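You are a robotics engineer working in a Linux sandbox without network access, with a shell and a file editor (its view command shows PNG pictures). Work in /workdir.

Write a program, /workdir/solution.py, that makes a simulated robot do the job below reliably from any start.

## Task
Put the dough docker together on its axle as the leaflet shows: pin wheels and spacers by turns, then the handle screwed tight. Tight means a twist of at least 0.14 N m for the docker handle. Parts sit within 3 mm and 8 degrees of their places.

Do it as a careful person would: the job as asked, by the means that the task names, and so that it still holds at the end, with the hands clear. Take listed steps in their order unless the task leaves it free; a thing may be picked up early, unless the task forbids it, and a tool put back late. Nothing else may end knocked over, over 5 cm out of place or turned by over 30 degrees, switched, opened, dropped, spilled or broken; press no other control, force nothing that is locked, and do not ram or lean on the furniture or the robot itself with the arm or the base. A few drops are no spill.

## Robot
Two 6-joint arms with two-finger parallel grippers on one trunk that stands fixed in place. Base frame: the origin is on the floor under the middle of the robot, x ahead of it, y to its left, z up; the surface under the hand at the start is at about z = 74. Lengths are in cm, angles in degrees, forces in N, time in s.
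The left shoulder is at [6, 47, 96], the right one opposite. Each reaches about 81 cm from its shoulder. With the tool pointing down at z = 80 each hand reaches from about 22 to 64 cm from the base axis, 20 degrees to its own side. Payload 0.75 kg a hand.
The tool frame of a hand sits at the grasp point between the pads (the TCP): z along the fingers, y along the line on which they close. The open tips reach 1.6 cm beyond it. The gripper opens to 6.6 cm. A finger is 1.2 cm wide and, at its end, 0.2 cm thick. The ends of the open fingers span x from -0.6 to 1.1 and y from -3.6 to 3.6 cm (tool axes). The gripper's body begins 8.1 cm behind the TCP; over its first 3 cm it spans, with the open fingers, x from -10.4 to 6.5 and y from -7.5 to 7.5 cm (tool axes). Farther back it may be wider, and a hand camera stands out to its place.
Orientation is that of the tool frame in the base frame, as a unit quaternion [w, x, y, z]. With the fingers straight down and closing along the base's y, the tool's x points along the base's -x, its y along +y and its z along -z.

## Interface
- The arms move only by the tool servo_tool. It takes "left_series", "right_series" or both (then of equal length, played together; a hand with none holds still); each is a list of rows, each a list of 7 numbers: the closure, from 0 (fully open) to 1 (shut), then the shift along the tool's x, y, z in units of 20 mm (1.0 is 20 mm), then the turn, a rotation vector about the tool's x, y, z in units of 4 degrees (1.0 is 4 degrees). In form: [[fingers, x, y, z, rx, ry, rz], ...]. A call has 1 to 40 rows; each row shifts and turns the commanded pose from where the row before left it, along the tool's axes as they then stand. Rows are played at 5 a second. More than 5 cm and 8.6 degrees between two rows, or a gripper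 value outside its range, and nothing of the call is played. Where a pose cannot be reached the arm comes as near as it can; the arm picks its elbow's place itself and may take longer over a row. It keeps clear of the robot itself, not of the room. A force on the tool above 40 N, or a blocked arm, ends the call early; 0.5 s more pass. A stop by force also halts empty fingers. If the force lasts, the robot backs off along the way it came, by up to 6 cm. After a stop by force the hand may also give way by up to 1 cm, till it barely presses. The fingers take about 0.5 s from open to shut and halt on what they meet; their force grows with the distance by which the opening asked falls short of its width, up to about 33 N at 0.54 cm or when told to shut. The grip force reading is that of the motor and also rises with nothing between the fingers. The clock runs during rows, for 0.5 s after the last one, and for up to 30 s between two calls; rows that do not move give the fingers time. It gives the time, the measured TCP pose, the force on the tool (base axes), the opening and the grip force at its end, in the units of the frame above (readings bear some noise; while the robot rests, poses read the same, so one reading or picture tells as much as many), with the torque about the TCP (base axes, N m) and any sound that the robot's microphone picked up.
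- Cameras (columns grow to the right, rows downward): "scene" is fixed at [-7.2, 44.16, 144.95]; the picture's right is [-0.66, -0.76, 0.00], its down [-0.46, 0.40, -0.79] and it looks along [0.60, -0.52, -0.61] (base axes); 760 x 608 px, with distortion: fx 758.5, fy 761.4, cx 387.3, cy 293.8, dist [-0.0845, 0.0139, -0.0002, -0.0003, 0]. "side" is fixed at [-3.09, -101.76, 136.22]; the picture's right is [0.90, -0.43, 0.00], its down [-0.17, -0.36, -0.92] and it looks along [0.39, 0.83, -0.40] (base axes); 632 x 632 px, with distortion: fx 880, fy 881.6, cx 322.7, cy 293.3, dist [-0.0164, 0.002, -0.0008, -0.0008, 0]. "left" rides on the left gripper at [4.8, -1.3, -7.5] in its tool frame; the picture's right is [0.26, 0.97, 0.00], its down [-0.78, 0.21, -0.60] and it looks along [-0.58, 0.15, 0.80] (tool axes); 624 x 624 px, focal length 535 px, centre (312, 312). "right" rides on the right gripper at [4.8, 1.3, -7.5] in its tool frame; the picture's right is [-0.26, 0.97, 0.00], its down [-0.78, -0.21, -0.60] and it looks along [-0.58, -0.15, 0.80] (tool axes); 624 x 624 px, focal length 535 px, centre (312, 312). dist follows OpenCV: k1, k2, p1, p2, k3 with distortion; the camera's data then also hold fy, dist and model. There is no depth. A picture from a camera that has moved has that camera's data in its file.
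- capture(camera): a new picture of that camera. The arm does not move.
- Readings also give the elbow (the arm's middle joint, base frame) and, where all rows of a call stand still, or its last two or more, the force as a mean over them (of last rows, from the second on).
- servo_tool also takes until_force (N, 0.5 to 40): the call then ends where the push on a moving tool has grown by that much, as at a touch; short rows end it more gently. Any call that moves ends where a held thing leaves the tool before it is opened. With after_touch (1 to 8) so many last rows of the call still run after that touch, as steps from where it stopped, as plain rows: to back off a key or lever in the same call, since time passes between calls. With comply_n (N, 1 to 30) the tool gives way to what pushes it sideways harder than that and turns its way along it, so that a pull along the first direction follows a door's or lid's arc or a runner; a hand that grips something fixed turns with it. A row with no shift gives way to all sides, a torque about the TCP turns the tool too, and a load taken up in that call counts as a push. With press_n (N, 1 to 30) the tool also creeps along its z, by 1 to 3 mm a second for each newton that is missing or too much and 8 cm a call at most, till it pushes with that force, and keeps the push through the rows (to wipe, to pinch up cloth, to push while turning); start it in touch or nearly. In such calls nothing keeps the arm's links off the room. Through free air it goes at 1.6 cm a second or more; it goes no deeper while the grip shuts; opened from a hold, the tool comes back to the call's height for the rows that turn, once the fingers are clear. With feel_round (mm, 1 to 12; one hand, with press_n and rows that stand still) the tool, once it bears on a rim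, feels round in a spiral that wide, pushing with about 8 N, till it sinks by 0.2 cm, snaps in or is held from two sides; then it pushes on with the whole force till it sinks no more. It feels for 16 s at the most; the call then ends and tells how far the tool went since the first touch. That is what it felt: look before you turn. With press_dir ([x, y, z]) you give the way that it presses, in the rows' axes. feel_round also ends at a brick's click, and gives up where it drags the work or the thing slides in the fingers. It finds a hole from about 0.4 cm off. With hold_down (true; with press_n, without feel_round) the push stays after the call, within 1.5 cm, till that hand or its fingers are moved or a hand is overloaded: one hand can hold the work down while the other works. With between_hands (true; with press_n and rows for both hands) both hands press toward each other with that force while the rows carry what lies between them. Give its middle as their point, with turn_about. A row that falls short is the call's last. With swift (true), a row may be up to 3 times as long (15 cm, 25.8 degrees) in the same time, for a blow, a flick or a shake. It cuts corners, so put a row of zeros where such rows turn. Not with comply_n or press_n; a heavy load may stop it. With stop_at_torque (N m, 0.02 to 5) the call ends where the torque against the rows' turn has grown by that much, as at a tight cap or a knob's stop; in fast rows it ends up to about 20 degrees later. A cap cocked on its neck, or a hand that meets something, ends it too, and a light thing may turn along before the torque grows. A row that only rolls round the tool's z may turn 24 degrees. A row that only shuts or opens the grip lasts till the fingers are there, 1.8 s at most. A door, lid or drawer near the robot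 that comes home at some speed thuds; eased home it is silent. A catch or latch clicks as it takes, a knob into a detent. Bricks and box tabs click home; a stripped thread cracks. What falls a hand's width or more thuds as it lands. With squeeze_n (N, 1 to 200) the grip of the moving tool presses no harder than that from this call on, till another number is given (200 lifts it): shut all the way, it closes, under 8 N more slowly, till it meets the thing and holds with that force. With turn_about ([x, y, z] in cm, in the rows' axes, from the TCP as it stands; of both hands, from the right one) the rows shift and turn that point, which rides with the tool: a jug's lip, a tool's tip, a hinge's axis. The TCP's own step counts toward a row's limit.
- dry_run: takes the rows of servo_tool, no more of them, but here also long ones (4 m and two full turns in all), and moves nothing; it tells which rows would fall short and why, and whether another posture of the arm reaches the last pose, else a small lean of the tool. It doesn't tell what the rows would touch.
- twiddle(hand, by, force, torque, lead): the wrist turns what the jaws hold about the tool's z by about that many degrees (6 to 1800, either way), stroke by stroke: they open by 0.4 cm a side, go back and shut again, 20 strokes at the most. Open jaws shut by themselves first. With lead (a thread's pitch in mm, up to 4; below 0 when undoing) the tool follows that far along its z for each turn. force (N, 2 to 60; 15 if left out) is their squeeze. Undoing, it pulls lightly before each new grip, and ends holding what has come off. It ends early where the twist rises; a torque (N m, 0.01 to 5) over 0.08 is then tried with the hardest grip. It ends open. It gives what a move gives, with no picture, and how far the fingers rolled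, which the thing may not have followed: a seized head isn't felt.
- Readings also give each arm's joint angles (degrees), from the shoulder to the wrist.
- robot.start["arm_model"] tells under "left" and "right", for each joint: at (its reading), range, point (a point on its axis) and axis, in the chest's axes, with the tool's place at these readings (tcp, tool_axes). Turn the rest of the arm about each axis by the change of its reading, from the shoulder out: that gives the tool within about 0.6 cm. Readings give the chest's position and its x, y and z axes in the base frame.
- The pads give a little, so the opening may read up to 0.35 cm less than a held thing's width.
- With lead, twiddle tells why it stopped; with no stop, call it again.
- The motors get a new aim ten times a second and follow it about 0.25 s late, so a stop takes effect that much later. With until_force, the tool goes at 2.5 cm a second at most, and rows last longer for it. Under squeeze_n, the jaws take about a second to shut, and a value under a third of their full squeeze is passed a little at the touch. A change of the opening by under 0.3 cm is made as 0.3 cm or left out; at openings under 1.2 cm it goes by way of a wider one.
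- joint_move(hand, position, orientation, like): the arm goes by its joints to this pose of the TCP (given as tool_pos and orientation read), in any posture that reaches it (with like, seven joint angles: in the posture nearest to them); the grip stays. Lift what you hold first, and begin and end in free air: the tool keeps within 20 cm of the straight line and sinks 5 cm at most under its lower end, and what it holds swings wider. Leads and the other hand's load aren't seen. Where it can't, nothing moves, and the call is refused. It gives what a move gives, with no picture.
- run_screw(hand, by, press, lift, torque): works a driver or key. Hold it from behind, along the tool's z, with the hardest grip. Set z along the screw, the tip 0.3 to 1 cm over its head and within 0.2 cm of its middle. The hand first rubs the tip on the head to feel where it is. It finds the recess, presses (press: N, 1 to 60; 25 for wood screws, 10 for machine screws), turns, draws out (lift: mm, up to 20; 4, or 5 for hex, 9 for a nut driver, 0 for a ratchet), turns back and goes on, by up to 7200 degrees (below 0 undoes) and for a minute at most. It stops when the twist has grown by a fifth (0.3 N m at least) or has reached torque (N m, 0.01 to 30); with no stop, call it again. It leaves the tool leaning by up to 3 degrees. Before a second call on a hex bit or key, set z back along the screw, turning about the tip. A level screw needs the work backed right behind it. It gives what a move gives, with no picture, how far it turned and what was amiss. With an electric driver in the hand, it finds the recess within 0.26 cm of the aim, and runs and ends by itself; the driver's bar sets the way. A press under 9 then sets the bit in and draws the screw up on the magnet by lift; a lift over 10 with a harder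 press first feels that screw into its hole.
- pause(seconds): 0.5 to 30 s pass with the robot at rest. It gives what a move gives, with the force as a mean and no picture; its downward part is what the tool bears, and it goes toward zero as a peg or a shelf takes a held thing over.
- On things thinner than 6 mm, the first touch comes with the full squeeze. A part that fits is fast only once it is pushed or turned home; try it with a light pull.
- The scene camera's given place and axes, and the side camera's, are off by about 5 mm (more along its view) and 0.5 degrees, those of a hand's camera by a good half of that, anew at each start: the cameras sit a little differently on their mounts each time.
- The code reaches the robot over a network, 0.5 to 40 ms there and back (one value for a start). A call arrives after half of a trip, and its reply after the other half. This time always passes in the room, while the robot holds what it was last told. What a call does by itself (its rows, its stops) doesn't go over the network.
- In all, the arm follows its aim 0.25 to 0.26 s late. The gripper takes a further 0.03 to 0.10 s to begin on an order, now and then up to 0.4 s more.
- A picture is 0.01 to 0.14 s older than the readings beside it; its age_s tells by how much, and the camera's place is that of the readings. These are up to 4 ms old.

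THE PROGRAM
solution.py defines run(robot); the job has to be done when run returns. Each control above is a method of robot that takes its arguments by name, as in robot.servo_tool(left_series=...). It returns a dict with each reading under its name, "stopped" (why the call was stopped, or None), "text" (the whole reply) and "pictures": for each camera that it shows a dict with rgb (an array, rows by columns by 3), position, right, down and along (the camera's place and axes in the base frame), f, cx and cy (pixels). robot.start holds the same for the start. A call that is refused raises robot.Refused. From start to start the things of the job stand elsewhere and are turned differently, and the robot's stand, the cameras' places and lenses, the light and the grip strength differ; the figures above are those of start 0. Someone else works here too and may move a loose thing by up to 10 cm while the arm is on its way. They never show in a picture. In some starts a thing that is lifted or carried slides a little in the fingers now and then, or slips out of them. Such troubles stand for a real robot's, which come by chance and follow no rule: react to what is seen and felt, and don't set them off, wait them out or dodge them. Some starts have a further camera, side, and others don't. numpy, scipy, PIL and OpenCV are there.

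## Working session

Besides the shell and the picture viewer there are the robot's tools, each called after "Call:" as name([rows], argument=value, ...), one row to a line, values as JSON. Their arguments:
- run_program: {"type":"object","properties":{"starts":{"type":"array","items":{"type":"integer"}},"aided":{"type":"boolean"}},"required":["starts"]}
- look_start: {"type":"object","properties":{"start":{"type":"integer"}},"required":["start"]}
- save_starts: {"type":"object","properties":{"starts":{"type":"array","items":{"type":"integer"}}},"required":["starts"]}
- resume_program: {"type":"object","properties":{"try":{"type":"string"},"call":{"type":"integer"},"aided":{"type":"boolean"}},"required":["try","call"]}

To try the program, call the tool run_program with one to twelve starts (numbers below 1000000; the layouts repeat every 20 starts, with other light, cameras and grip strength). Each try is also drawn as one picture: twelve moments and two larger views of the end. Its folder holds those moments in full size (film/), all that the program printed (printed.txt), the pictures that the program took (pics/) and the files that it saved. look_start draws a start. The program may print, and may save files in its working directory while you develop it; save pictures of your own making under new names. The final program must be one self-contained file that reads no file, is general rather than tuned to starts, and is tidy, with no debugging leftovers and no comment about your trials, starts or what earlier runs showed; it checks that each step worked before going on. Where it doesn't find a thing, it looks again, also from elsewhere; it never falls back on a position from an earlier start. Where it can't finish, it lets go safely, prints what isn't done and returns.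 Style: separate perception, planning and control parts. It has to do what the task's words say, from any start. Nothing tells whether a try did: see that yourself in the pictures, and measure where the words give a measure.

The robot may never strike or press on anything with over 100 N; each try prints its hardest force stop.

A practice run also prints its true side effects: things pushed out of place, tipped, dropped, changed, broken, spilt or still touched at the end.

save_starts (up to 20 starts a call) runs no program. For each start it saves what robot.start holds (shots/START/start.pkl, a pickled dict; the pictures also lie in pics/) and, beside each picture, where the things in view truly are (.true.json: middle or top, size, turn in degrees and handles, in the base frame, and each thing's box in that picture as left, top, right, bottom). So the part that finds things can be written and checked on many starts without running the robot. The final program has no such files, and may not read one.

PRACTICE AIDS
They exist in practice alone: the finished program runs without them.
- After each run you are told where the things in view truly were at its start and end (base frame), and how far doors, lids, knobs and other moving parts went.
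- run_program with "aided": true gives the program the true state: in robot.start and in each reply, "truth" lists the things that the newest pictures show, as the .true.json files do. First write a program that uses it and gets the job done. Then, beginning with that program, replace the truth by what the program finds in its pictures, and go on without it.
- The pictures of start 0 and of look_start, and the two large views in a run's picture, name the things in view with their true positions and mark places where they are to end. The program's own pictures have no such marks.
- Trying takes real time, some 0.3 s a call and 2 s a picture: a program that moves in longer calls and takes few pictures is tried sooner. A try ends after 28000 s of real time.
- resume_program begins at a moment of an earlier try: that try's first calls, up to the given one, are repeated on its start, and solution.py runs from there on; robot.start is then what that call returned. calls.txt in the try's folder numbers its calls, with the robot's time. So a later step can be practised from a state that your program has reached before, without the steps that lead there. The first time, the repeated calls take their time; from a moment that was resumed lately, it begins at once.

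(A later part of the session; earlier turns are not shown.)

```bash
cd /workdir; mkdir -p dev; cat > dev/summ.py <<'E'
import json,glob,pickle,numpy as np
from PIL import Image
for s in range(20):
    T={}
    for f in glob.glob(f'shots/{s}/pics/*.true.json'):
        for t in json.load(open(f))['things']:
            T[(t['name'],tuple(t['centre']))]=t
    d=pickle.load(open(f'shots/{s}/start.pkl','rb'))
    print('== start',s,'L',d['left_tool_pos'],'R',d['right_tool_pos'],'chest',d['chest position'],d['chest axes'][0], 'scene',d['pictures']['scene']['position'], 'side',d['pictures']['side']['position'])
    for k in sorted(T):
        t=T[k]; print('   ',t['name'],t['centre'],t['size'],t['yaw'],t['tilt'],t['foot_top_z'],{a:b for a,b in t.items() if a not in('name','centre','size','yaw','tilt','foot_top_z','box')} or '')
for cam in ['scene','side','right','left']:
  for h in range(2):
    W=Image.new('RGB',(4*500,3*420))
    for i,s in enumerate(range(h*10,h*10+10)):
        d=pickle.load(open(f'shots/{s}/start.pkl','rb'))
        im=Image.fromarray(d['pictures'][cam]['rgb']); im.thumbnail((500,420))
        W.paste(im,((i%4)*500,(i//4)*420))
    W.save(f'dev/m_{cam}{h}.png')
E
python3 dev/summ.py
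```

```text
== start 0 L [40.1, 33.25, 108.14] R [28.57, -3.69, 104.89] chest [0.01, 0.03, 96.0] [1.0, 0.0, 0.0] scene [ -7.2   44.16 144.95] side [  -3.09 -101.76  136.22]
    docker axle [50.5, -5.5, 84.9] [2.6, 2.6, 20.2] -90.0 0 [74.8, 95.0] 
    docker handle [63.1, -30.2, 79.8] [2.6, 2.6, 7.6] -100.0 0 [76.0, 83.6] 
    peg board [47.8, 17.8, 75.4] [19.0, 25.0, 2.8] -96.0 0 [74.0, 76.8] 
    pin wheel [38.5, 14.0, 76.7] [5.6, 5.6, 1.4] -96.0 0 [76.0, 77.4] 
    pin wheel [43.8, 22.8, 76.7] [5.6, 5.6, 1.4] -63.0 0 [76.0, 77.4] 
    pin wheel [47.3, 13.2, 76.7] [5.6, 5.6, 1.4] -85.0 0 [76.0, 77.4] 
    pin wheel [52.6, 21.9, 76.7] [5.6, 5.6, 1.4] -52.0 0 [76.0, 77.4] 
    pin wheel [56.1, 12.3, 76.7] [5.6, 5.6, 1.4] -74.0 0 [76.0, 77.4] 
    spacer [46.6, -31.3, 76.5] [2.4, 2.4, 1.0] -10.0 0 [76.0, 77.0] 
    spacer [48.1, -23.4, 76.5] [2.4, 2.4, 1.0] -10.0 0 [76.0, 77.0] 
    spacer [54.0, -32.6, 76.5] [2.4, 2.4, 1.0] -10.0 0 [76.0, 77.0] 
    spacer [55.4, -24.8, 76.5] [2.4, 2.4, 1.0] -10.0 0 [76.0, 77.0] 
== start 1 L [31.52, 16.18, 108.23] R [33.59, -10.61, 99.76] chest [-0.02, 0.01, 96.0] [1.0, 0.0, 0.0] scene [ 57.31  50.22 155.36] side [  7.81  70.53 111.51]
    docker axle [45.5, -15.5, 84.9] [2.6, 2.6, 20.2] -90.0 0 [74.8, 95.0] 
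    docker handle [47.4, -34.4, 79.8] [2.6, 2.6, 7.6] -102.0 0 [76.0, 83.6] 
    peg board [39.3, 10.0, 75.4] [19.0, 25.0, 2.8] -87.0 0 [74.0, 76.8] 
    peg board [39.6, -32.8, 75.4] [19.0, 25.0, 2.8] -102.0 0 [74.0, 76.8] 
    pin wheel [30.8, 4.9, 76.7] [5.6, 5.6, 1.4] -87.0 0 [76.0, 77.4] 
    pin wheel [34.7, 14.4, 76.7] [5.6, 5.6, 1.4] -54.0 0 [76.0, 77.4] 
    pin wheel [39.6, 5.4, 76.7] [5.6, 5.6, 1.4] -76.0 0 [76.0, 77.4] 
    pin wheel [43.5, 14.8, 76.7] [5.6, 5.6, 1.4] -43.0 0 [76.0, 77.4] 
    pin wheel [48.4, 5.9, 76.7] [5.6, 5.6, 1.4] -65.0 0 [76.0, 77.4] 
    spacer [30.9, -35.1, 76.5] [2.4, 2.4, 1.0] -12.0 0 [76.0, 77.0] 
    spacer [32.5, -27.3, 76.5] [2.4, 2.4, 1.0] -12.0 0 [76.0, 77.0] 
    spacer [38.3, -36.6, 76.5] [2.4, 2.4, 1.0] -12.0 0 [76.0, 77.0] 
    spacer [39.9, -28.8, 76.5] [2.4, 2.4, 1.0] -12.0 0 [76.0, 77.0] 
== start 2 L [34.66, 23.46, 107.9] R [28.62, -3.25, 106.97] chest [-0.01, 0.01, 96.01] [1.0, 0.0, 0.0] scene [ 65.5  -86.07 173.64] side [1.1000e-01 1.0326e+02 1.3220e+02]
    docker axle [35.5, -10.5, 84.9] [2.6, 2.6, 20.2] -90.0 0 [74.8, 95.0] 
    docker handle [43.1, -27.3, 79.8] [2.6, 2.6, 7.6] -84.0 0 [76.0, 83.6] 
    docker leaflet [65.3, -13.6, 87.3] [42.0, 19.3, 26.5] -101.0 0 [74.0, 100.5] 
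    peg board [34.7, 15.5, 75.4] [19.0, 25.0, 2.8] -64.0 0 [74.0, 76.8] 
    peg board [35.1, -28.1, 75.4] [19.0, 25.0, 2.8] -84.0 0 [74.0, 76.8] 
    pin wheel [28.7, 17.7, 76.7] [5.6, 5.6, 1.4] -31.0 0 [76.0, 77.4] 
    pin wheel [28.8, 7.5, 76.7] [5.6, 5.6, 1.4] -64.0 0 [76.0, 77.4] 
    pin wheel [36.6, 21.6, 76.7] [5.6, 5.6, 1.4] -20.0 0 [76.0, 77.4] 
    pin wheel [36.7, 11.4, 76.7] [5.6, 5.6, 1.4] -53.0 0 [76.0, 77.4] 
    pin wheel [44.6, 15.3, 76.7] [5.6, 5.6, 1.4] -42.0 0 [76.0, 77.4] 
    spacer [26.7, -24.9, 76.5] [2.4, 2.4, 1.0] 6.0 0 [76.0, 77.0] 
    spacer [27.6, -32.9, 76.5] [2.4, 2.4, 1.0] 6.0 0 [76.0, 77.0] 
    spacer [34.2, -24.2, 76.5] [2.4, 2.4, 1.0] 6.0 0 [76.0, 77.0] 
    spacer [35.0, -32.1, 76.5] [2.4, 2.4, 1.0] 6.0 0 [76.0, 77.0] 
== start 3 L [33.22, 25.48, 108.64] R [34.95, -2.72, 99.58] chest [-0.01, 0.01, 95.98] [1.0, 0.0, 0.0] scene [-11.48  46.16 144.54] side [ 12.23 -77.24 123.96]
    docker axle [40.5, -5.5, 84.9] [2.6, 2.6, 20.2] -90.0 0 [74.8, 95.0] 
    docker handle [48.4, -28.2, 79.8] [2.6, 2.6, 7.6] -102.0 0 [76.0, 83.6] 
    docker leaflet [71.5, -1.4, 87.3] [42.0, 19.3, 26.5] -75.0 0 [74.0, 100.5] 
    peg board [38.6, 17.8, 75.4] [19.0, 25.0, 2.8] -111.0 0 [74.0, 76.8] 
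    peg board [40.5, -26.6, 75.4] [19.0, 25.0, 2.8] -102.0 0 [74.0, 76.8] 
    pin wheel [28.7, 16.7, 76.7] [5.6, 5.6, 1.4] -111.0 0 [76.0, 77.4] 
    pin wheel [36.2, 23.7, 76.7] [5.6, 5.6, 1.4] -78.0 0 [76.0, 77.4] 
    pin wheel [36.9, 13.5, 76.7] [5.6, 5.6, 1.4] -100.0 0 [76.0, 77.4] 
    pin wheel [44.4, 20.5, 76.7] [5.6, 5.6, 1.4] -67.0 0 [76.0, 77.4] 
    pin wheel [45.1, 10.3, 76.7] [5.6, 5.6, 1.4] -89.0 0 [76.0, 77.4] 
    spacer [31.9, -28.9, 76.5] [2.4, 2.4, 1.0] -12.0 0 [76.0, 77.0] 
    spacer [33.5, -21.0, 76.5] [2.4, 2.4, 1.0] -12.0 0 [76.0, 77.0] 
    spacer [39.2, -30.4, 76.5] [2.4, 2.4, 1.0] -12.0 0 [76.0, 77.0] 
    spacer [40.9, -22.5, 76.5] [2.4, 2.4, 1.0] -12.0 0 [76.0, 77.0] 
== start 4 L [32.96, 36.57, 108.23] R [28.64, 1.04, 99.59] chest [-0.0, 0.0, 96.01] [1.0, 0.0, 0.0] scene [-27.48  60.47 188.15] side [  3.51  85.99 118.64]
    docker axle [40.5, -0.5, 84.9] [2.6, 2.6, 20.2] -90.0 0 [74.8, 95.0] 
    docker handle [52.5, -20.2, 79.8] [2.6, 2.6, 7.6] -94.0 0 [76.0, 83.6] 
    peg board [37.4, 17.7, 75.4] [19.0, 25.0, 2.8] -83.0 0 [74.0, 76.8] 
    peg board [44.5, -19.7, 75.4] [19.0, 25.0, 2.8] -94.0 0 [74.0, 76.8] 
    pin wheel [29.2, 12.1, 76.7] [5.6, 5.6, 1.4] -83.0 0 [76.0, 77.4] 
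    pin wheel [32.4, 21.8, 76.7] [5.6, 5.6, 1.4] -50.0 0 [76.0, 77.4] 
    pin wheel [37.9, 13.2, 76.7] [5.6, 5.6, 1.4] -72.0 0 [76.0, 77.4] 
    pin wheel [41.2, 22.8, 76.7] [5.6, 5.6, 1.4] -39.0 0 [76.0, 77.4] 
    pin wheel [46.6, 14.2, 76.7] [5.6, 5.6, 1.4] -61.0 0 [76.0, 77.4] 
    spacer [36.2, -23.2, 76.5] [2.4, 2.4, 1.0] -4.0 0 [76.0, 77.0] 
    spacer [36.7, -15.2, 76.5] [2.4, 2.4, 1.0] -4.0 0 [76.0, 77.0] 
    spacer [43.7, -23.7, 76.5] [2.4, 2.4, 1.0] -4.0 0 [76.0, 77.0] 
    spacer [44.2, -15.7, 76.5] [2.4, 2.4, 1.0] -4.0 0 [76.0, 77.0] 
== start 5 L [34.15, 8.92, 99.78] R [39.25, -27.88, 103.05] chest [0.02, -0.0, 95.98] [1.0, 0.0, 0.0] scene [  4.65  21.05 161.4 ] side [ 15.22 -99.21 107.22]
    docker axle [40.5, -20.5, 84.9] [2.6, 2.6, 20.2] -90.0 0 [74.8, 95.0] 
    docker handle [43.0, -43.5, 79.8] [2.6, 2.6, 7.6] -100.0 0 [76.0, 83.6] 
    docker leaflet [73.6, -11.2, 87.3] [42.0, 19.3, 26.5] -85.0 0 [74.0, 100.5] 
    peg board [35.1, -42.1, 75.4] [19.0, 25.0, 2.8] -100.0 0 [74.0, 76.8] 
    peg board [41.5, -2.3, 75.4] [19.0, 25.0, 2.8] -105.0 0 [74.0, 76.8] 
    pin wheel [31.8, -4.5, 76.7] [5.6, 5.6, 1.4] -105.0 0 [76.0, 77.4] 
    pin wheel [38.4, 3.3, 76.7] [5.6, 5.6, 1.4] -72.0 0 [76.0, 77.4] 
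    pin wheel [40.3, -6.7, 76.7] [5.6, 5.6, 1.4] -94.0 0 [76.0, 77.4] 
    pin wheel [46.9, 1.1, 76.7] [5.6, 5.6, 1.4] -61.0 0 [76.0, 77.4] 
    pin wheel [48.8, -9.0, 76.7] [5.6, 5.6, 1.4] -83.0 0 [76.0, 77.4] 
    spacer [26.6, -44.6, 76.5] [2.4, 2.4, 1.0] -10.0 0 [76.0, 77.0] 
    spacer [28.0, -36.8, 76.5] [2.4, 2.4, 1.0] -10.0 0 [76.0, 77.0] 
    spacer [34.0, -45.9, 76.5] [2.4, 2.4, 1.0] -10.0 0 [76.0, 77.0] 
    spacer [35.3, -38.1, 76.5] [2.4, 2.4, 1.0] -10.0 0 [76.0, 77.0] 
== start 6 L [35.49, 22.11, 106.98] R [34.63, -6.37, 99.69] chest [-0.0, -0.02, 96.0] [1.0, 0.0, 0.0] scene [ -8.74  42.99 144.84] side [  -7.97 -103.86  142.6 ]
    docker axle [45.5, -5.5, 84.9] [2.6, 2.6, 20.2] -90.0 0 [74.8, 95.0] 
    docker handle [50.0, -28.8, 79.8] [2.6, 2.6, 7.6] -91.0 0 [76.0, 83.6] 
    docker leaflet [71.8, -10.8, 87.3] [42.0, 19.3, 26.5] -88.0 0 [74.0, 100.5] 
    peg board [41.7, 12.8, 75.4] [19.0, 25.0, 2.8] -77.0 0 [74.0, 76.8] 
    peg board [42.0, -28.6, 75.4] [19.0, 25.0, 2.8] -91.0 0 [74.0, 76.8] 
    pin wheel [34.2, 6.4, 76.7] [5.6, 5.6, 1.4] -77.0 0 [76.0, 77.4] 
    pin wheel [36.4, 16.3, 76.7] [5.6, 5.6, 1.4] -44.0 0 [76.0, 77.4] 
    pin wheel [42.7, 8.4, 76.7] [5.6, 5.6, 1.4] -66.0 0 [76.0, 77.4] 
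    pin wheel [44.9, 18.3, 76.7] [5.6, 5.6, 1.4] -33.0 0 [76.0, 77.4] 
    pin wheel [51.3, 10.3, 76.7] [5.6, 5.6, 1.4] -55.0 0 [76.0, 77.4] 
    spacer [33.9, -32.4, 76.5] [2.4, 2.4, 1.0] -1.0 0 [76.0, 77.0] 
    spacer [34.1, -24.4, 76.5] [2.4, 2.4, 1.0] -1.0 0 [76.0, 77.0] 
    spacer [41.4, -32.6, 76.5] [2.4, 2.4, 1.0] -1.0 0 [76.0, 77.0] 
    spacer [41.6, -24.6, 76.5] [2.4, 2.4, 1.0] -1.0 0 [76.0, 77.0] 
== start 7 L [32.23, 26.73, 109.31] R [28.72, -0.96, 105.72] chest [-0.0, -0.0, 96.0] [1.0, 0.0, 0.0] scene [ 17.24 -73.43 139.13] side [ 11.03  75.38 107.43]
    docker axle [35.5, -5.5, 84.9] [2.6, 2.6, 20.2] -90.0 0 [74.8, 95.0] 
    docker handle [45.8, -26.3, 79.8] [2.6, 2.6, 7.6] -75.0 0 [76.0, 83.6] 
    docker leaflet [65.8, -4.5, 87.3] [42.0, 19.3, 26.5] -89.0 0 [74.0, 100.5] 
    peg board [38.1, -28.4, 75.4] [19.0, 25.0, 2.8] -75.0 0 [74.0, 76.8] 
    peg board [38.2, 17.8, 75.4] [19.0, 25.0, 2.8] -63.0 0 [74.0, 76.8] 
    pin wheel [32.2, 19.8, 76.7] [5.6, 5.6, 1.4] -30.0 0 [76.0, 77.4] 
    pin wheel [32.5, 9.7, 76.7] [5.6, 5.6, 1.4] -63.0 0 [76.0, 77.4] 
    pin wheel [40.0, 23.9, 76.7] [5.6, 5.6, 1.4] -19.0 0 [76.0, 77.4] 
    pin wheel [40.3, 13.7, 76.7] [5.6, 5.6, 1.4] -52.0 0 [76.0, 77.4] 
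    pin wheel [48.1, 17.7, 76.7] [5.6, 5.6, 1.4] -41.0 0 [76.0, 77.4] 
    spacer [29.3, -26.6, 76.5] [2.4, 2.4, 1.0] 15.0 0 [76.0, 77.0] 
    spacer [31.4, -34.4, 76.5] [2.4, 2.4, 1.0] 15.0 0 [76.0, 77.0] 
    spacer [36.6, -24.7, 76.5] [2.4, 2.4, 1.0] 15.0 0 [76.0, 77.0] 
    spacer [38.7, -32.4, 76.5] [2.4, 2.4, 1.0] 15.0 0 [76.0, 77.0] 
== start 8 L [31.6, 15.96, 103.73] R [37.4, -18.53, 99.87] chest [-0.0, -0.01, 96.0] [1.0, 0.0, 0.0] scene [ 65.22 -66.42 154.44] side [ 17.01 104.18 129.37]
    docker axle [40.5, -15.5, 84.9] [2.6, 2.6, 20.2] -90.0 0 [74.8, 95.0] 
    docker handle [46.0, -36.6, 79.8] [2.6, 2.6, 7.6] -115.0 0 [76.0, 83.6] 
    docker leaflet [73.5, -5.1, 87.3] [42.0, 19.3, 26.5] -98.0 0 [74.0, 100.5] 
    peg board [38.7, 4.7, 75.4] [19.0, 25.0, 2.8] -120.0 0 [74.0, 76.8] 
    peg board [38.8, -33.1, 75.4] [19.0, 25.0, 2.8] -115.0 0 [74.0, 76.8] 
    pin wheel [28.8, 5.0, 76.7] [5.6, 5.6, 1.4] -120.0 0 [76.0, 77.4] 
    pin wheel [36.4, 0.7, 76.7] [5.6, 5.6, 1.4] -109.0 0 [76.0, 77.4] 
    pin wheel [37.2, 10.8, 76.7] [5.6, 5.6, 1.4] -87.0 0 [76.0, 77.4] 
    pin wheel [44.1, -3.7, 76.7] [5.6, 5.6, 1.4] -98.0 0 [76.0, 77.4] 
    pin wheel [44.8, 6.5, 76.7] [5.6, 5.6, 1.4] -76.0 0 [76.0, 77.4] 
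    spacer [29.8, -33.3, 76.5] [2.4, 2.4, 1.0] -25.0 0 [76.0, 77.0] 
    spacer [33.3, -26.1, 76.5] [2.4, 2.4, 1.0] -25.0 0 [76.0, 77.0] 
    spacer [36.6, -36.5, 76.5] [2.4, 2.4, 1.0] -25.0 0 [76.0, 77.0] 
    spacer [40.0, -29.3, 76.5] [2.4, 2.4, 1.0] -25.0 0 [76.0, 77.0] 
== start 9 L [26.48, 11.63, 107.37] R [32.23, -14.4, 104.43] chest [-0.02, -0.0, 96.0] [1.0, 0.0, 0.0] scene [ 14.11 -74.48 149.09] side [ 15.85  63.46 111.44]
    docker axle [45.5, -15.5, 84.9] [2.6, 2.6, 20.2] -90.0 0 [74.8, 95.0] 
    docker handle [53.7, -40.5, 79.8] [2.6, 2.6, 7.6] -123.0 0 [76.0, 83.6] 
    peg board [40.0, 2.2, 75.4] [19.0, 25.0, 2.8] -81.0 0 [74.0, 76.8] 
    peg board [47.0, -36.1, 75.4] [19.0, 25.0, 2.8] -123.0 0 [74.0, 76.8] 
    pin wheel [32.0, -3.7, 76.7] [5.6, 5.6, 1.4] -81.0 0 [76.0, 77.4] 
    pin wheel [35.0, 6.1, 76.7] [5.6, 5.6, 1.4] -48.0 0 [76.0, 77.4] 
    pin wheel [40.7, -2.4, 76.7] [5.6, 5.6, 1.4] -70.0 0 [76.0, 77.4] 
    pin wheel [43.7, 7.4, 76.7] [5.6, 5.6, 1.4] -37.0 0 [76.0, 77.4] 
    pin wheel [49.4, -1.0, 76.7] [5.6, 5.6, 1.4] -59.0 0 [76.0, 77.4] 
    spacer [38.1, -35.1, 76.5] [2.4, 2.4, 1.0] -33.0 0 [76.0, 77.0] 
    spacer [42.5, -28.4, 76.5] [2.4, 2.4, 1.0] -33.0 0 [76.0, 77.0] 
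    spacer [44.4, -39.2, 76.5] [2.4, 2.4, 1.0] -33.0 0 [76.0, 77.0] 
    spacer [48.8, -32.5, 76.5] [2.4, 2.4, 1.0] -33.0 0 [76.0, 77.0] 
== start 10 L [33.34, 11.89, 102.31] R [26.61, -11.38, 108.84] chest [-0.0, -0.01, 95.99] [1.0, 0.0, 0.0] scene [ 68.83 -70.64 153.7 ] side [ -8.09  46.55 118.08]
    docker axle [40.5, -20.5, 84.9] [2.6, 2.6, 20.2] -90.0 0 [74.8, 95.0] 
    docker handle [48.5, -42.5, 79.8] [2.6, 2.6, 7.6] -71.0 0 [76.0, 83.6] 
    peg board [40.3, 1.6, 75.4] [19.0, 25.0, 2.8] -77.0 0 [74.0, 76.8] 
    pin wheel [32.7, -4.9, 76.7] [5.6, 5.6, 1.4] -77.0 0 [76.0, 77.4] 
    pin wheel [35.0, 5.1, 76.7] [5.6, 5.6, 1.4] -44.0 0 [76.0, 77.4] 
    pin wheel [41.3, -2.9, 76.7] [5.6, 5.6, 1.4] -66.0 0 [76.0, 77.4] 
    pin wheel [43.6, 7.0, 76.7] [5.6, 5.6, 1.4] -33.0 0 [76.0, 77.4] 
    pin wheel [49.9, -1.0, 76.7] [5.6, 5.6, 1.4] -55.0 0 [76.0, 77.4] 
    spacer [32.0, -44.1, 76.5] [2.4, 2.4, 1.0] 19.0 0 [76.0, 77.0] 
    spacer [34.7, -51.6, 76.5] [2.4, 2.4, 1.0] 19.0 0 [76.0, 77.0] 
    spacer [39.1, -41.6, 76.5] [2.4, 2.4, 1.0] 19.0 0 [76.0, 77.0] 
    spacer [41.8, -49.1, 76.5] [2.4, 2.4, 1.0] 19.0 0 [76.0, 77.0] 
== start 11 L [34.54, 23.55, 103.13] R [28.37, -4.83, 105.08] chest [-0.01, 0.0, 96.01] [1.0, 0.0, 0.0] scene [ 29.03 -80.25 139.93] side [-28.57  38.16 127.05]
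    docker axle [35.5, -10.5, 84.9] [2.6, 2.6, 20.2] -90.0 0 [74.8, 95.0] 
    docker handle [42.7, -36.6, 79.8] [2.6, 2.6, 7.6] -91.0 0 [76.0, 83.6] 
    peg board [34.7, -36.4, 75.4] [19.0, 25.0, 2.8] -91.0 0 [74.0, 76.8] 
    peg board [38.0, 13.6, 75.4] [19.0, 25.0, 2.8] -81.0 0 [74.0, 76.8] 
    pin wheel [30.0, 7.6, 76.7] [5.6, 5.6, 1.4] -81.0 0 [76.0, 77.4] 
    pin wheel [32.9, 17.4, 76.7] [5.6, 5.6, 1.4] -48.0 0 [76.0, 77.4] 
    pin wheel [38.7, 9.1, 76.7] [5.6, 5.6, 1.4] -70.0 0 [76.0, 77.4] 
    pin wheel [41.6, 18.9, 76.7] [5.6, 5.6, 1.4] -37.0 0 [76.0, 77.4] 
    pin wheel [47.4, 10.5, 76.7] [5.6, 5.6, 1.4] -59.0 0 [76.0, 77.4] 
    spacer [26.6, -40.2, 76.5] [2.4, 2.4, 1.0] -1.0 0 [76.0, 77.0] 
    spacer [26.8, -32.2, 76.5] [2.4, 2.4, 1.0] -1.0 0 [76.0, 77.0] 
    spacer [34.1, -40.4, 76.5] [2.4, 2.4, 1.0] -1.0 0 [76.0, 77.0] 
    spacer [34.3, -32.4, 76.5] [2.4, 2.4, 1.0] -1.0 0 [76.0, 77.0] 
== start 12 L [34.48, 7.67, 99.71] R [34.67, -23.22, 102.32] chest [-0.01, -0.0, 96.01] [1.0, 0.0, 0.0] scene [  16.58 -123.05  169.28] side [-54.9   52.27 142.23]
    docker axle [45.5, -25.5, 84.9] [2.6, 2.6, 20.2] -90.0 0 [74.8, 95.0] 
    docker handle [47.8, -41.7, 79.8] [2.6, 2.6, 7.6] -76.0 0 [76.0, 83.6] 
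    peg board [40.1, -43.6, 75.4] [19.0, 25.0, 2.8] -76.0 0 [74.0, 76.8] 
    peg board [40.5, 0.0, 75.4] [19.0, 25.0, 2.8] -108.0 0 [74.0, 76.8] 
    pin wheel [30.7, -1.7, 76.7] [5.6, 5.6, 1.4] -108.0 0 [76.0, 77.4] 
    pin wheel [37.7, 5.7, 76.7] [5.6, 5.6, 1.4] -75.0 0 [76.0, 77.4] 
    pin wheel [39.1, -4.4, 76.7] [5.6, 5.6, 1.4] -97.0 0 [76.0, 77.4] 
    pin wheel [46.0, 3.1, 76.7] [5.6, 5.6, 1.4] -64.0 0 [76.0, 77.4] 
    pin wheel [47.4, -7.0, 76.7] [5.6, 5.6, 1.4] -86.0 0 [76.0, 77.4] 
    spacer [31.4, -41.6, 76.5] [2.4, 2.4, 1.0] 14.0 0 [76.0, 77.0] 
    spacer [33.2, -49.4, 76.5] [2.4, 2.4, 1.0] 14.0 0 [76.0, 77.0] 
    spacer [38.6, -39.8, 76.5] [2.4, 2.4, 1.0] 14.0 0 [76.0, 77.0] 
    spacer [40.5, -47.6, 76.5] [2.4, 2.4, 1.0] 14.0 0 [76.0, 77.0] 
== start 13 L [33.59, 11.12, 101.87] R [26.34, -12.07, 108.49] chest [0.0, 0.0, 96.01] [1.0, 0.0, 0.0] scene [ -6.54  33.73 147.72] side [  4.97 -93.34 110.51]
    docker axle [35.5, -20.5, 84.9] [2.6, 2.6, 20.2] -90.0 0 [74.8, 95.0] 
    docker handle [47.7, -39.8, 79.8] [2.6, 2.6, 7.6] -79.0 0 [76.0, 83.6] 
    peg board [38.6, 4.8, 75.4] [19.0, 25.0, 2.8] -116.0 0 [74.0, 76.8] 
    pin wheel [28.7, 4.5, 76.7] [5.6, 5.6, 1.4] -116.0 0 [76.0, 77.4] 
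    pin wheel [36.6, 0.7, 76.7] [5.6, 5.6, 1.4] -105.0 0 [76.0, 77.4] 
    pin wheel [36.7, 10.9, 76.7] [5.6, 5.6, 1.4] -83.0 0 [76.0, 77.4] 
    pin wheel [44.6, -3.2, 76.7] [5.6, 5.6, 1.4] -94.0 0 [76.0, 77.4] 
    pin wheel [44.6, 7.0, 76.7] [5.6, 5.6, 1.4] -72.0 0 [76.0, 77.4] 
    spacer [31.3, -38.9, 76.5] [2.4, 2.4, 1.0] 11.0 0 [76.0, 77.0] 
    spacer [32.8, -46.8, 76.5] [2.4, 2.4, 1.0] 11.0 0 [76.0, 77.0] 
    spacer [38.6, -37.5, 76.5] [2.4, 2.4, 1.0] 11.0 0 [76.0, 77.0] 
    spacer [40.1, -45.4, 76.5] [2.4, 2.4, 1.0] 11.0 0 [76.0, 77.0] 
== start 14 L [32.74, 13.33, 103.13] R [31.97, -15.05, 102.53] chest [0.01, 0.0, 96.0] [1.0, 0.0, 0.0] scene [ 30.29 -75.76 151.97] side [-21.99  29.55 124.74]
    docker axle [45.5, -20.5, 84.9] [2.6, 2.6, 20.2] -90.0 0 [74.8, 95.0] 
    docker handle [53.7, -44.1, 79.8] [2.6, 2.6, 7.6] -106.0 0 [76.0, 83.6] 
    peg board [43.7, -0.9, 75.4] [19.0, 25.0, 2.8] -98.0 0 [74.0, 76.8] 
    peg board [46.0, -41.9, 75.4] [19.0, 25.0, 2.8] -106.0 0 [74.0, 76.8] 
    pin wheel [34.4, -4.2, 76.7] [5.6, 5.6, 1.4] -98.0 0 [76.0, 77.4] 
    pin wheel [40.0, 4.3, 76.7] [5.6, 5.6, 1.4] -65.0 0 [76.0, 77.4] 
    pin wheel [43.1, -5.4, 76.7] [5.6, 5.6, 1.4] -87.0 0 [76.0, 77.4] 
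    pin wheel [48.7, 3.1, 76.7] [5.6, 5.6, 1.4] -54.0 0 [76.0, 77.4] 
    pin wheel [51.8, -6.7, 76.7] [5.6, 5.6, 1.4] -76.0 0 [76.0, 77.4] 
    spacer [37.2, -43.5, 76.5] [2.4, 2.4, 1.0] -16.0 0 [76.0, 77.0] 
    spacer [39.4, -35.8, 76.5] [2.4, 2.4, 1.0] -16.0 0 [76.0, 77.0] 
    spacer [44.4, -45.6, 76.5] [2.4, 2.4, 1.0] -16.0 0 [76.0, 77.0] 
    spacer [46.6, -37.9, 76.5] [2.4, 2.4, 1.0] -16.0 0 [76.0, 77.0] 
== start 15 L [36.33, 20.63, 103.58] R [33.31, -11.66, 104.59] chest [0.02, -0.0, 96.0] [1.0, 0.0, 0.0] scene [ 72.45 -63.23 156.76] side [ 16.14  74.21 108.34]
    docker axle [45.5, -15.5, 84.9] [2.6, 2.6, 20.2] -90.0 0 [74.8, 95.0] 
    docker handle [53.4, -34.2, 79.8] [2.6, 2.6, 7.6] -100.0 0 [76.0, 83.6] 
    peg board [39.2, 9.4, 75.4] [19.0, 25.0, 2.8] -82.0 0 [74.0, 76.8] 
    peg board [45.5, -32.8, 75.4] [19.0, 25.0, 2.8] -100.0 0 [74.0, 76.8] 
    pin wheel [31.2, 3.5, 76.7] [5.6, 5.6, 1.4] -82.0 0 [76.0, 77.4] 
    pin wheel [34.2, 13.3, 76.7] [5.6, 5.6, 1.4] -49.0 0 [76.0, 77.4] 
    pin wheel [39.9, 4.8, 76.7] [5.6, 5.6, 1.4] -71.0 0 [76.0, 77.4] 
    pin wheel [42.9, 14.6, 76.7] [5.6, 5.6, 1.4] -38.0 0 [76.0, 77.4] 
    pin wheel [48.6, 6.1, 76.7] [5.6, 5.6, 1.4] -60.0 0 [76.0, 77.4] 
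    spacer [36.9, -35.3, 76.5] [2.4, 2.4, 1.0] -10.0 0 [76.0, 77.0] 
    spacer [38.3, -27.4, 76.5] [2.4, 2.4, 1.0] -10.0 0 [76.0, 77.0] 
    spacer [44.3, -36.6, 76.5] [2.4, 2.4, 1.0] -10.0 0 [76.0, 77.0] 
    spacer [45.7, -28.8, 76.5] [2.4, 2.4, 1.0] -10.0 0 [76.0, 77.0] 
== start 16 L [32.43, 26.5, 112.18] R [28.63, -3.1, 106.74] chest [-0.01, 0.01, 96.02] [1.0, 0.0, 0.0] scene [ 20.91  65.12 142.19] side [  9.6  -72.85 121.11]
    docker axle [35.5, -0.5, 84.9] [2.6, 2.6, 20.2] -90.0 0 [74.8, 95.0] 
    docker handle [46.8, -16.5, 79.8] [2.6, 2.6, 7.6] -74.0 0 [76.0, 83.6] 
    peg board [38.9, 17.1, 75.4] [19.0, 25.0, 2.8] -112.0 0 [74.0, 76.8] 
    peg board [39.2, -18.8, 75.4] [19.0, 25.0, 2.8] -74.0 0 [74.0, 76.8] 
    pin wheel [29.1, 16.1, 76.7] [5.6, 5.6, 1.4] -112.0 0 [76.0, 77.4] 
    pin wheel [36.6, 23.0, 76.7] [5.6, 5.6, 1.4] -79.0 0 [76.0, 77.4] 
    pin wheel [37.2, 12.8, 76.7] [5.6, 5.6, 1.4] -101.0 0 [76.0, 77.4] 
    pin wheel [44.7, 19.7, 76.7] [5.6, 5.6, 1.4] -68.0 0 [76.0, 77.4] 
    pin wheel [45.4, 9.6, 76.7] [5.6, 5.6, 1.4] -90.0 0 [76.0, 77.4] 
    spacer [30.3, -17.2, 76.5] [2.4, 2.4, 1.0] 16.0 0 [76.0, 77.0] 
    spacer [32.6, -24.9, 76.5] [2.4, 2.4, 1.0] 16.0 0 [76.0, 77.0] 
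    spacer [37.5, -15.1, 76.5] [2.4, 2.4, 1.0] 16.0 0 [76.0, 77.0] 
    spacer [39.8, -22.8, 76.5] [2.4, 2.4, 1.0] 16.0 0 [76.0, 77.0] 
== start 17 L [30.48, 18.17, 111.11] R [33.17, -11.94, 99.8] chest [0.01, 0.01, 96.01] [1.0, 0.0, 0.0] scene [ 17.8   88.81 152.77] side [ -1.25 -72.48 117.34]
    docker axle [45.5, -10.5, 84.9] [2.6, 2.6, 20.2] -90.0 0 [74.8, 95.0] 
    docker handle [51.3, -25.9, 79.8] [2.6, 2.6, 7.6] -67.0 0 [76.0, 83.6] 
    peg board [43.9, -29.0, 75.4] [19.0, 25.0, 2.8] -67.0 0 [74.0, 76.8] 
    peg board [48.2, 10.7, 75.4] [19.0, 25.0, 2.8] -75.0 0 [74.0, 76.8] 
    pin wheel [40.9, 4.0, 76.7] [5.6, 5.6, 1.4] -75.0 0 [76.0, 77.4] 
    pin wheel [42.8, 14.0, 76.7] [5.6, 5.6, 1.4] -42.0 0 [76.0, 77.4] 
    pin wheel [49.4, 6.3, 76.7] [5.6, 5.6, 1.4] -64.0 0 [76.0, 77.4] 
    pin wheel [51.3, 16.3, 76.7] [5.6, 5.6, 1.4] -31.0 0 [76.0, 77.4] 
    pin wheel [57.9, 8.6, 76.7] [5.6, 5.6, 1.4] -53.0 0 [76.0, 77.4] 
    spacer [35.0, -28.3, 76.5] [2.4, 2.4, 1.0] 23.0 0 [76.0, 77.0] 
    spacer [38.1, -35.7, 76.5] [2.4, 2.4, 1.0] 23.0 0 [76.0, 77.0] 
    spacer [41.9, -25.5, 76.5] [2.4, 2.4, 1.0] 23.0 0 [76.0, 77.0] 
    spacer [45.0, -32.9, 76.5] [2.4, 2.4, 1.0] 23.0 0 [76.0, 77.0] 
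== start 18 L [35.82, 21.62, 103.33] R [28.56, -3.8, 107.01] chest [0.01, 0.03, 96.0] [1.0, 0.0, 0.0] scene [ 21.95 -88.31 173.17] side [  22.75 -146.64  156.82]
    docker axle [45.5, -5.5, 84.9] [2.6, 2.6, 20.2] -90.0 0 [74.8, 95.0] 
    docker handle [48.7, -22.2, 79.8] [2.6, 2.6, 7.6] -70.0 0 [76.0, 83.6] 
    peg board [41.2, -25.0, 75.4] [19.0, 25.0, 2.8] -70.0 0 [74.0, 76.8] 
    peg board [48.2, 15.1, 75.4] [19.0, 25.0, 2.8] -103.0 0 [74.0, 76.8] 
    pin wheel [38.7, 12.5, 76.7] [5.6, 5.6, 1.4] -103.0 0 [76.0, 77.4] 
    pin wheel [44.9, 20.5, 76.7] [5.6, 5.6, 1.4] -70.0 0 [76.0, 77.4] 
    pin wheel [47.2, 10.6, 76.7] [5.6, 5.6, 1.4] -92.0 0 [76.0, 77.4] 
    pin wheel [53.5, 18.6, 76.7] [5.6, 5.6, 1.4] -59.0 0 [76.0, 77.4] 
    pin wheel [55.8, 8.7, 76.7] [5.6, 5.6, 1.4] -81.0 0 [76.0, 77.4] 
    spacer [32.3, -23.9, 76.5] [2.4, 2.4, 1.0] 20.0 0 [76.0, 77.0] 
    spacer [35.0, -31.4, 76.5] [2.4, 2.4, 1.0] 20.0 0 [76.0, 77.0] 
    spacer [39.3, -21.4, 76.5] [2.4, 2.4, 1.0] 20.0 0 [76.0, 77.0] 
    spacer [42.0, -28.9, 76.5] [2.4, 2.4, 1.0] 20.0 0 [76.0, 77.0] 
== start 19 L [37.0, 19.36, 99.82] R [34.35, -7.58, 99.64] chest [-0.0, 0.0, 96.0] [1.0, 0.0, 0.0] scene [-14.48  32.46 143.47] side [ 12.12 -89.63 111.93]
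    docker axle [40.5, -10.5, 84.9] [2.6, 2.6, 20.2] -90.0 0 [74.8, 95.0] 
    docker handle [47.7, -33.9, 79.8] [2.6, 2.6, 7.6] -75.0 0 [76.0, 83.6] 
    docker leaflet [73.1, -14.3, 87.3] [42.0, 19.3, 26.5] -85.0 0 [74.0, 100.5] 
    peg board [40.0, -35.9, 75.4] [19.0, 25.0, 2.8] -75.0 0 [74.0, 76.8] 
    peg board [45.4, 10.7, 75.4] [19.0, 25.0, 2.8] -84.0 0 [74.0, 76.8] 
    pin wheel [37.1, 5.1, 76.7] [5.6, 5.6, 1.4] -84.0 0 [76.0, 77.4] 
    pin wheel [40.5, 14.8, 76.7] [5.6, 5.6, 1.4] -51.0 0 [76.0, 77.4] 
    pin wheel [45.9, 6.1, 76.7] [5.6, 5.6, 1.4] -73.0 0 [76.0, 77.4] 
    pin wheel [49.2, 15.8, 76.7] [5.6, 5.6, 1.4] -40.0 0 [76.0, 77.4] 
    pin wheel [54.6, 7.1, 76.7] [5.6, 5.6, 1.4] -62.0 0 [76.0, 77.4] 
    spacer [31.2, -34.0, 76.5] [2.4, 2.4, 1.0] 15.0 0 [76.0, 77.0] 
    spacer [33.2, -41.8, 76.5] [2.4, 2.4, 1.0] 15.0 0 [76.0, 77.0] 
    spacer [38.5, -32.2, 76.5] [2.4, 2.4, 1.0] 15.0 0 [76.0, 77.0] 
    spacer [40.5, -39.9, 76.5] [2.4, 2.4, 1.0] 15.0 0 [76.0, 77.0] 
```

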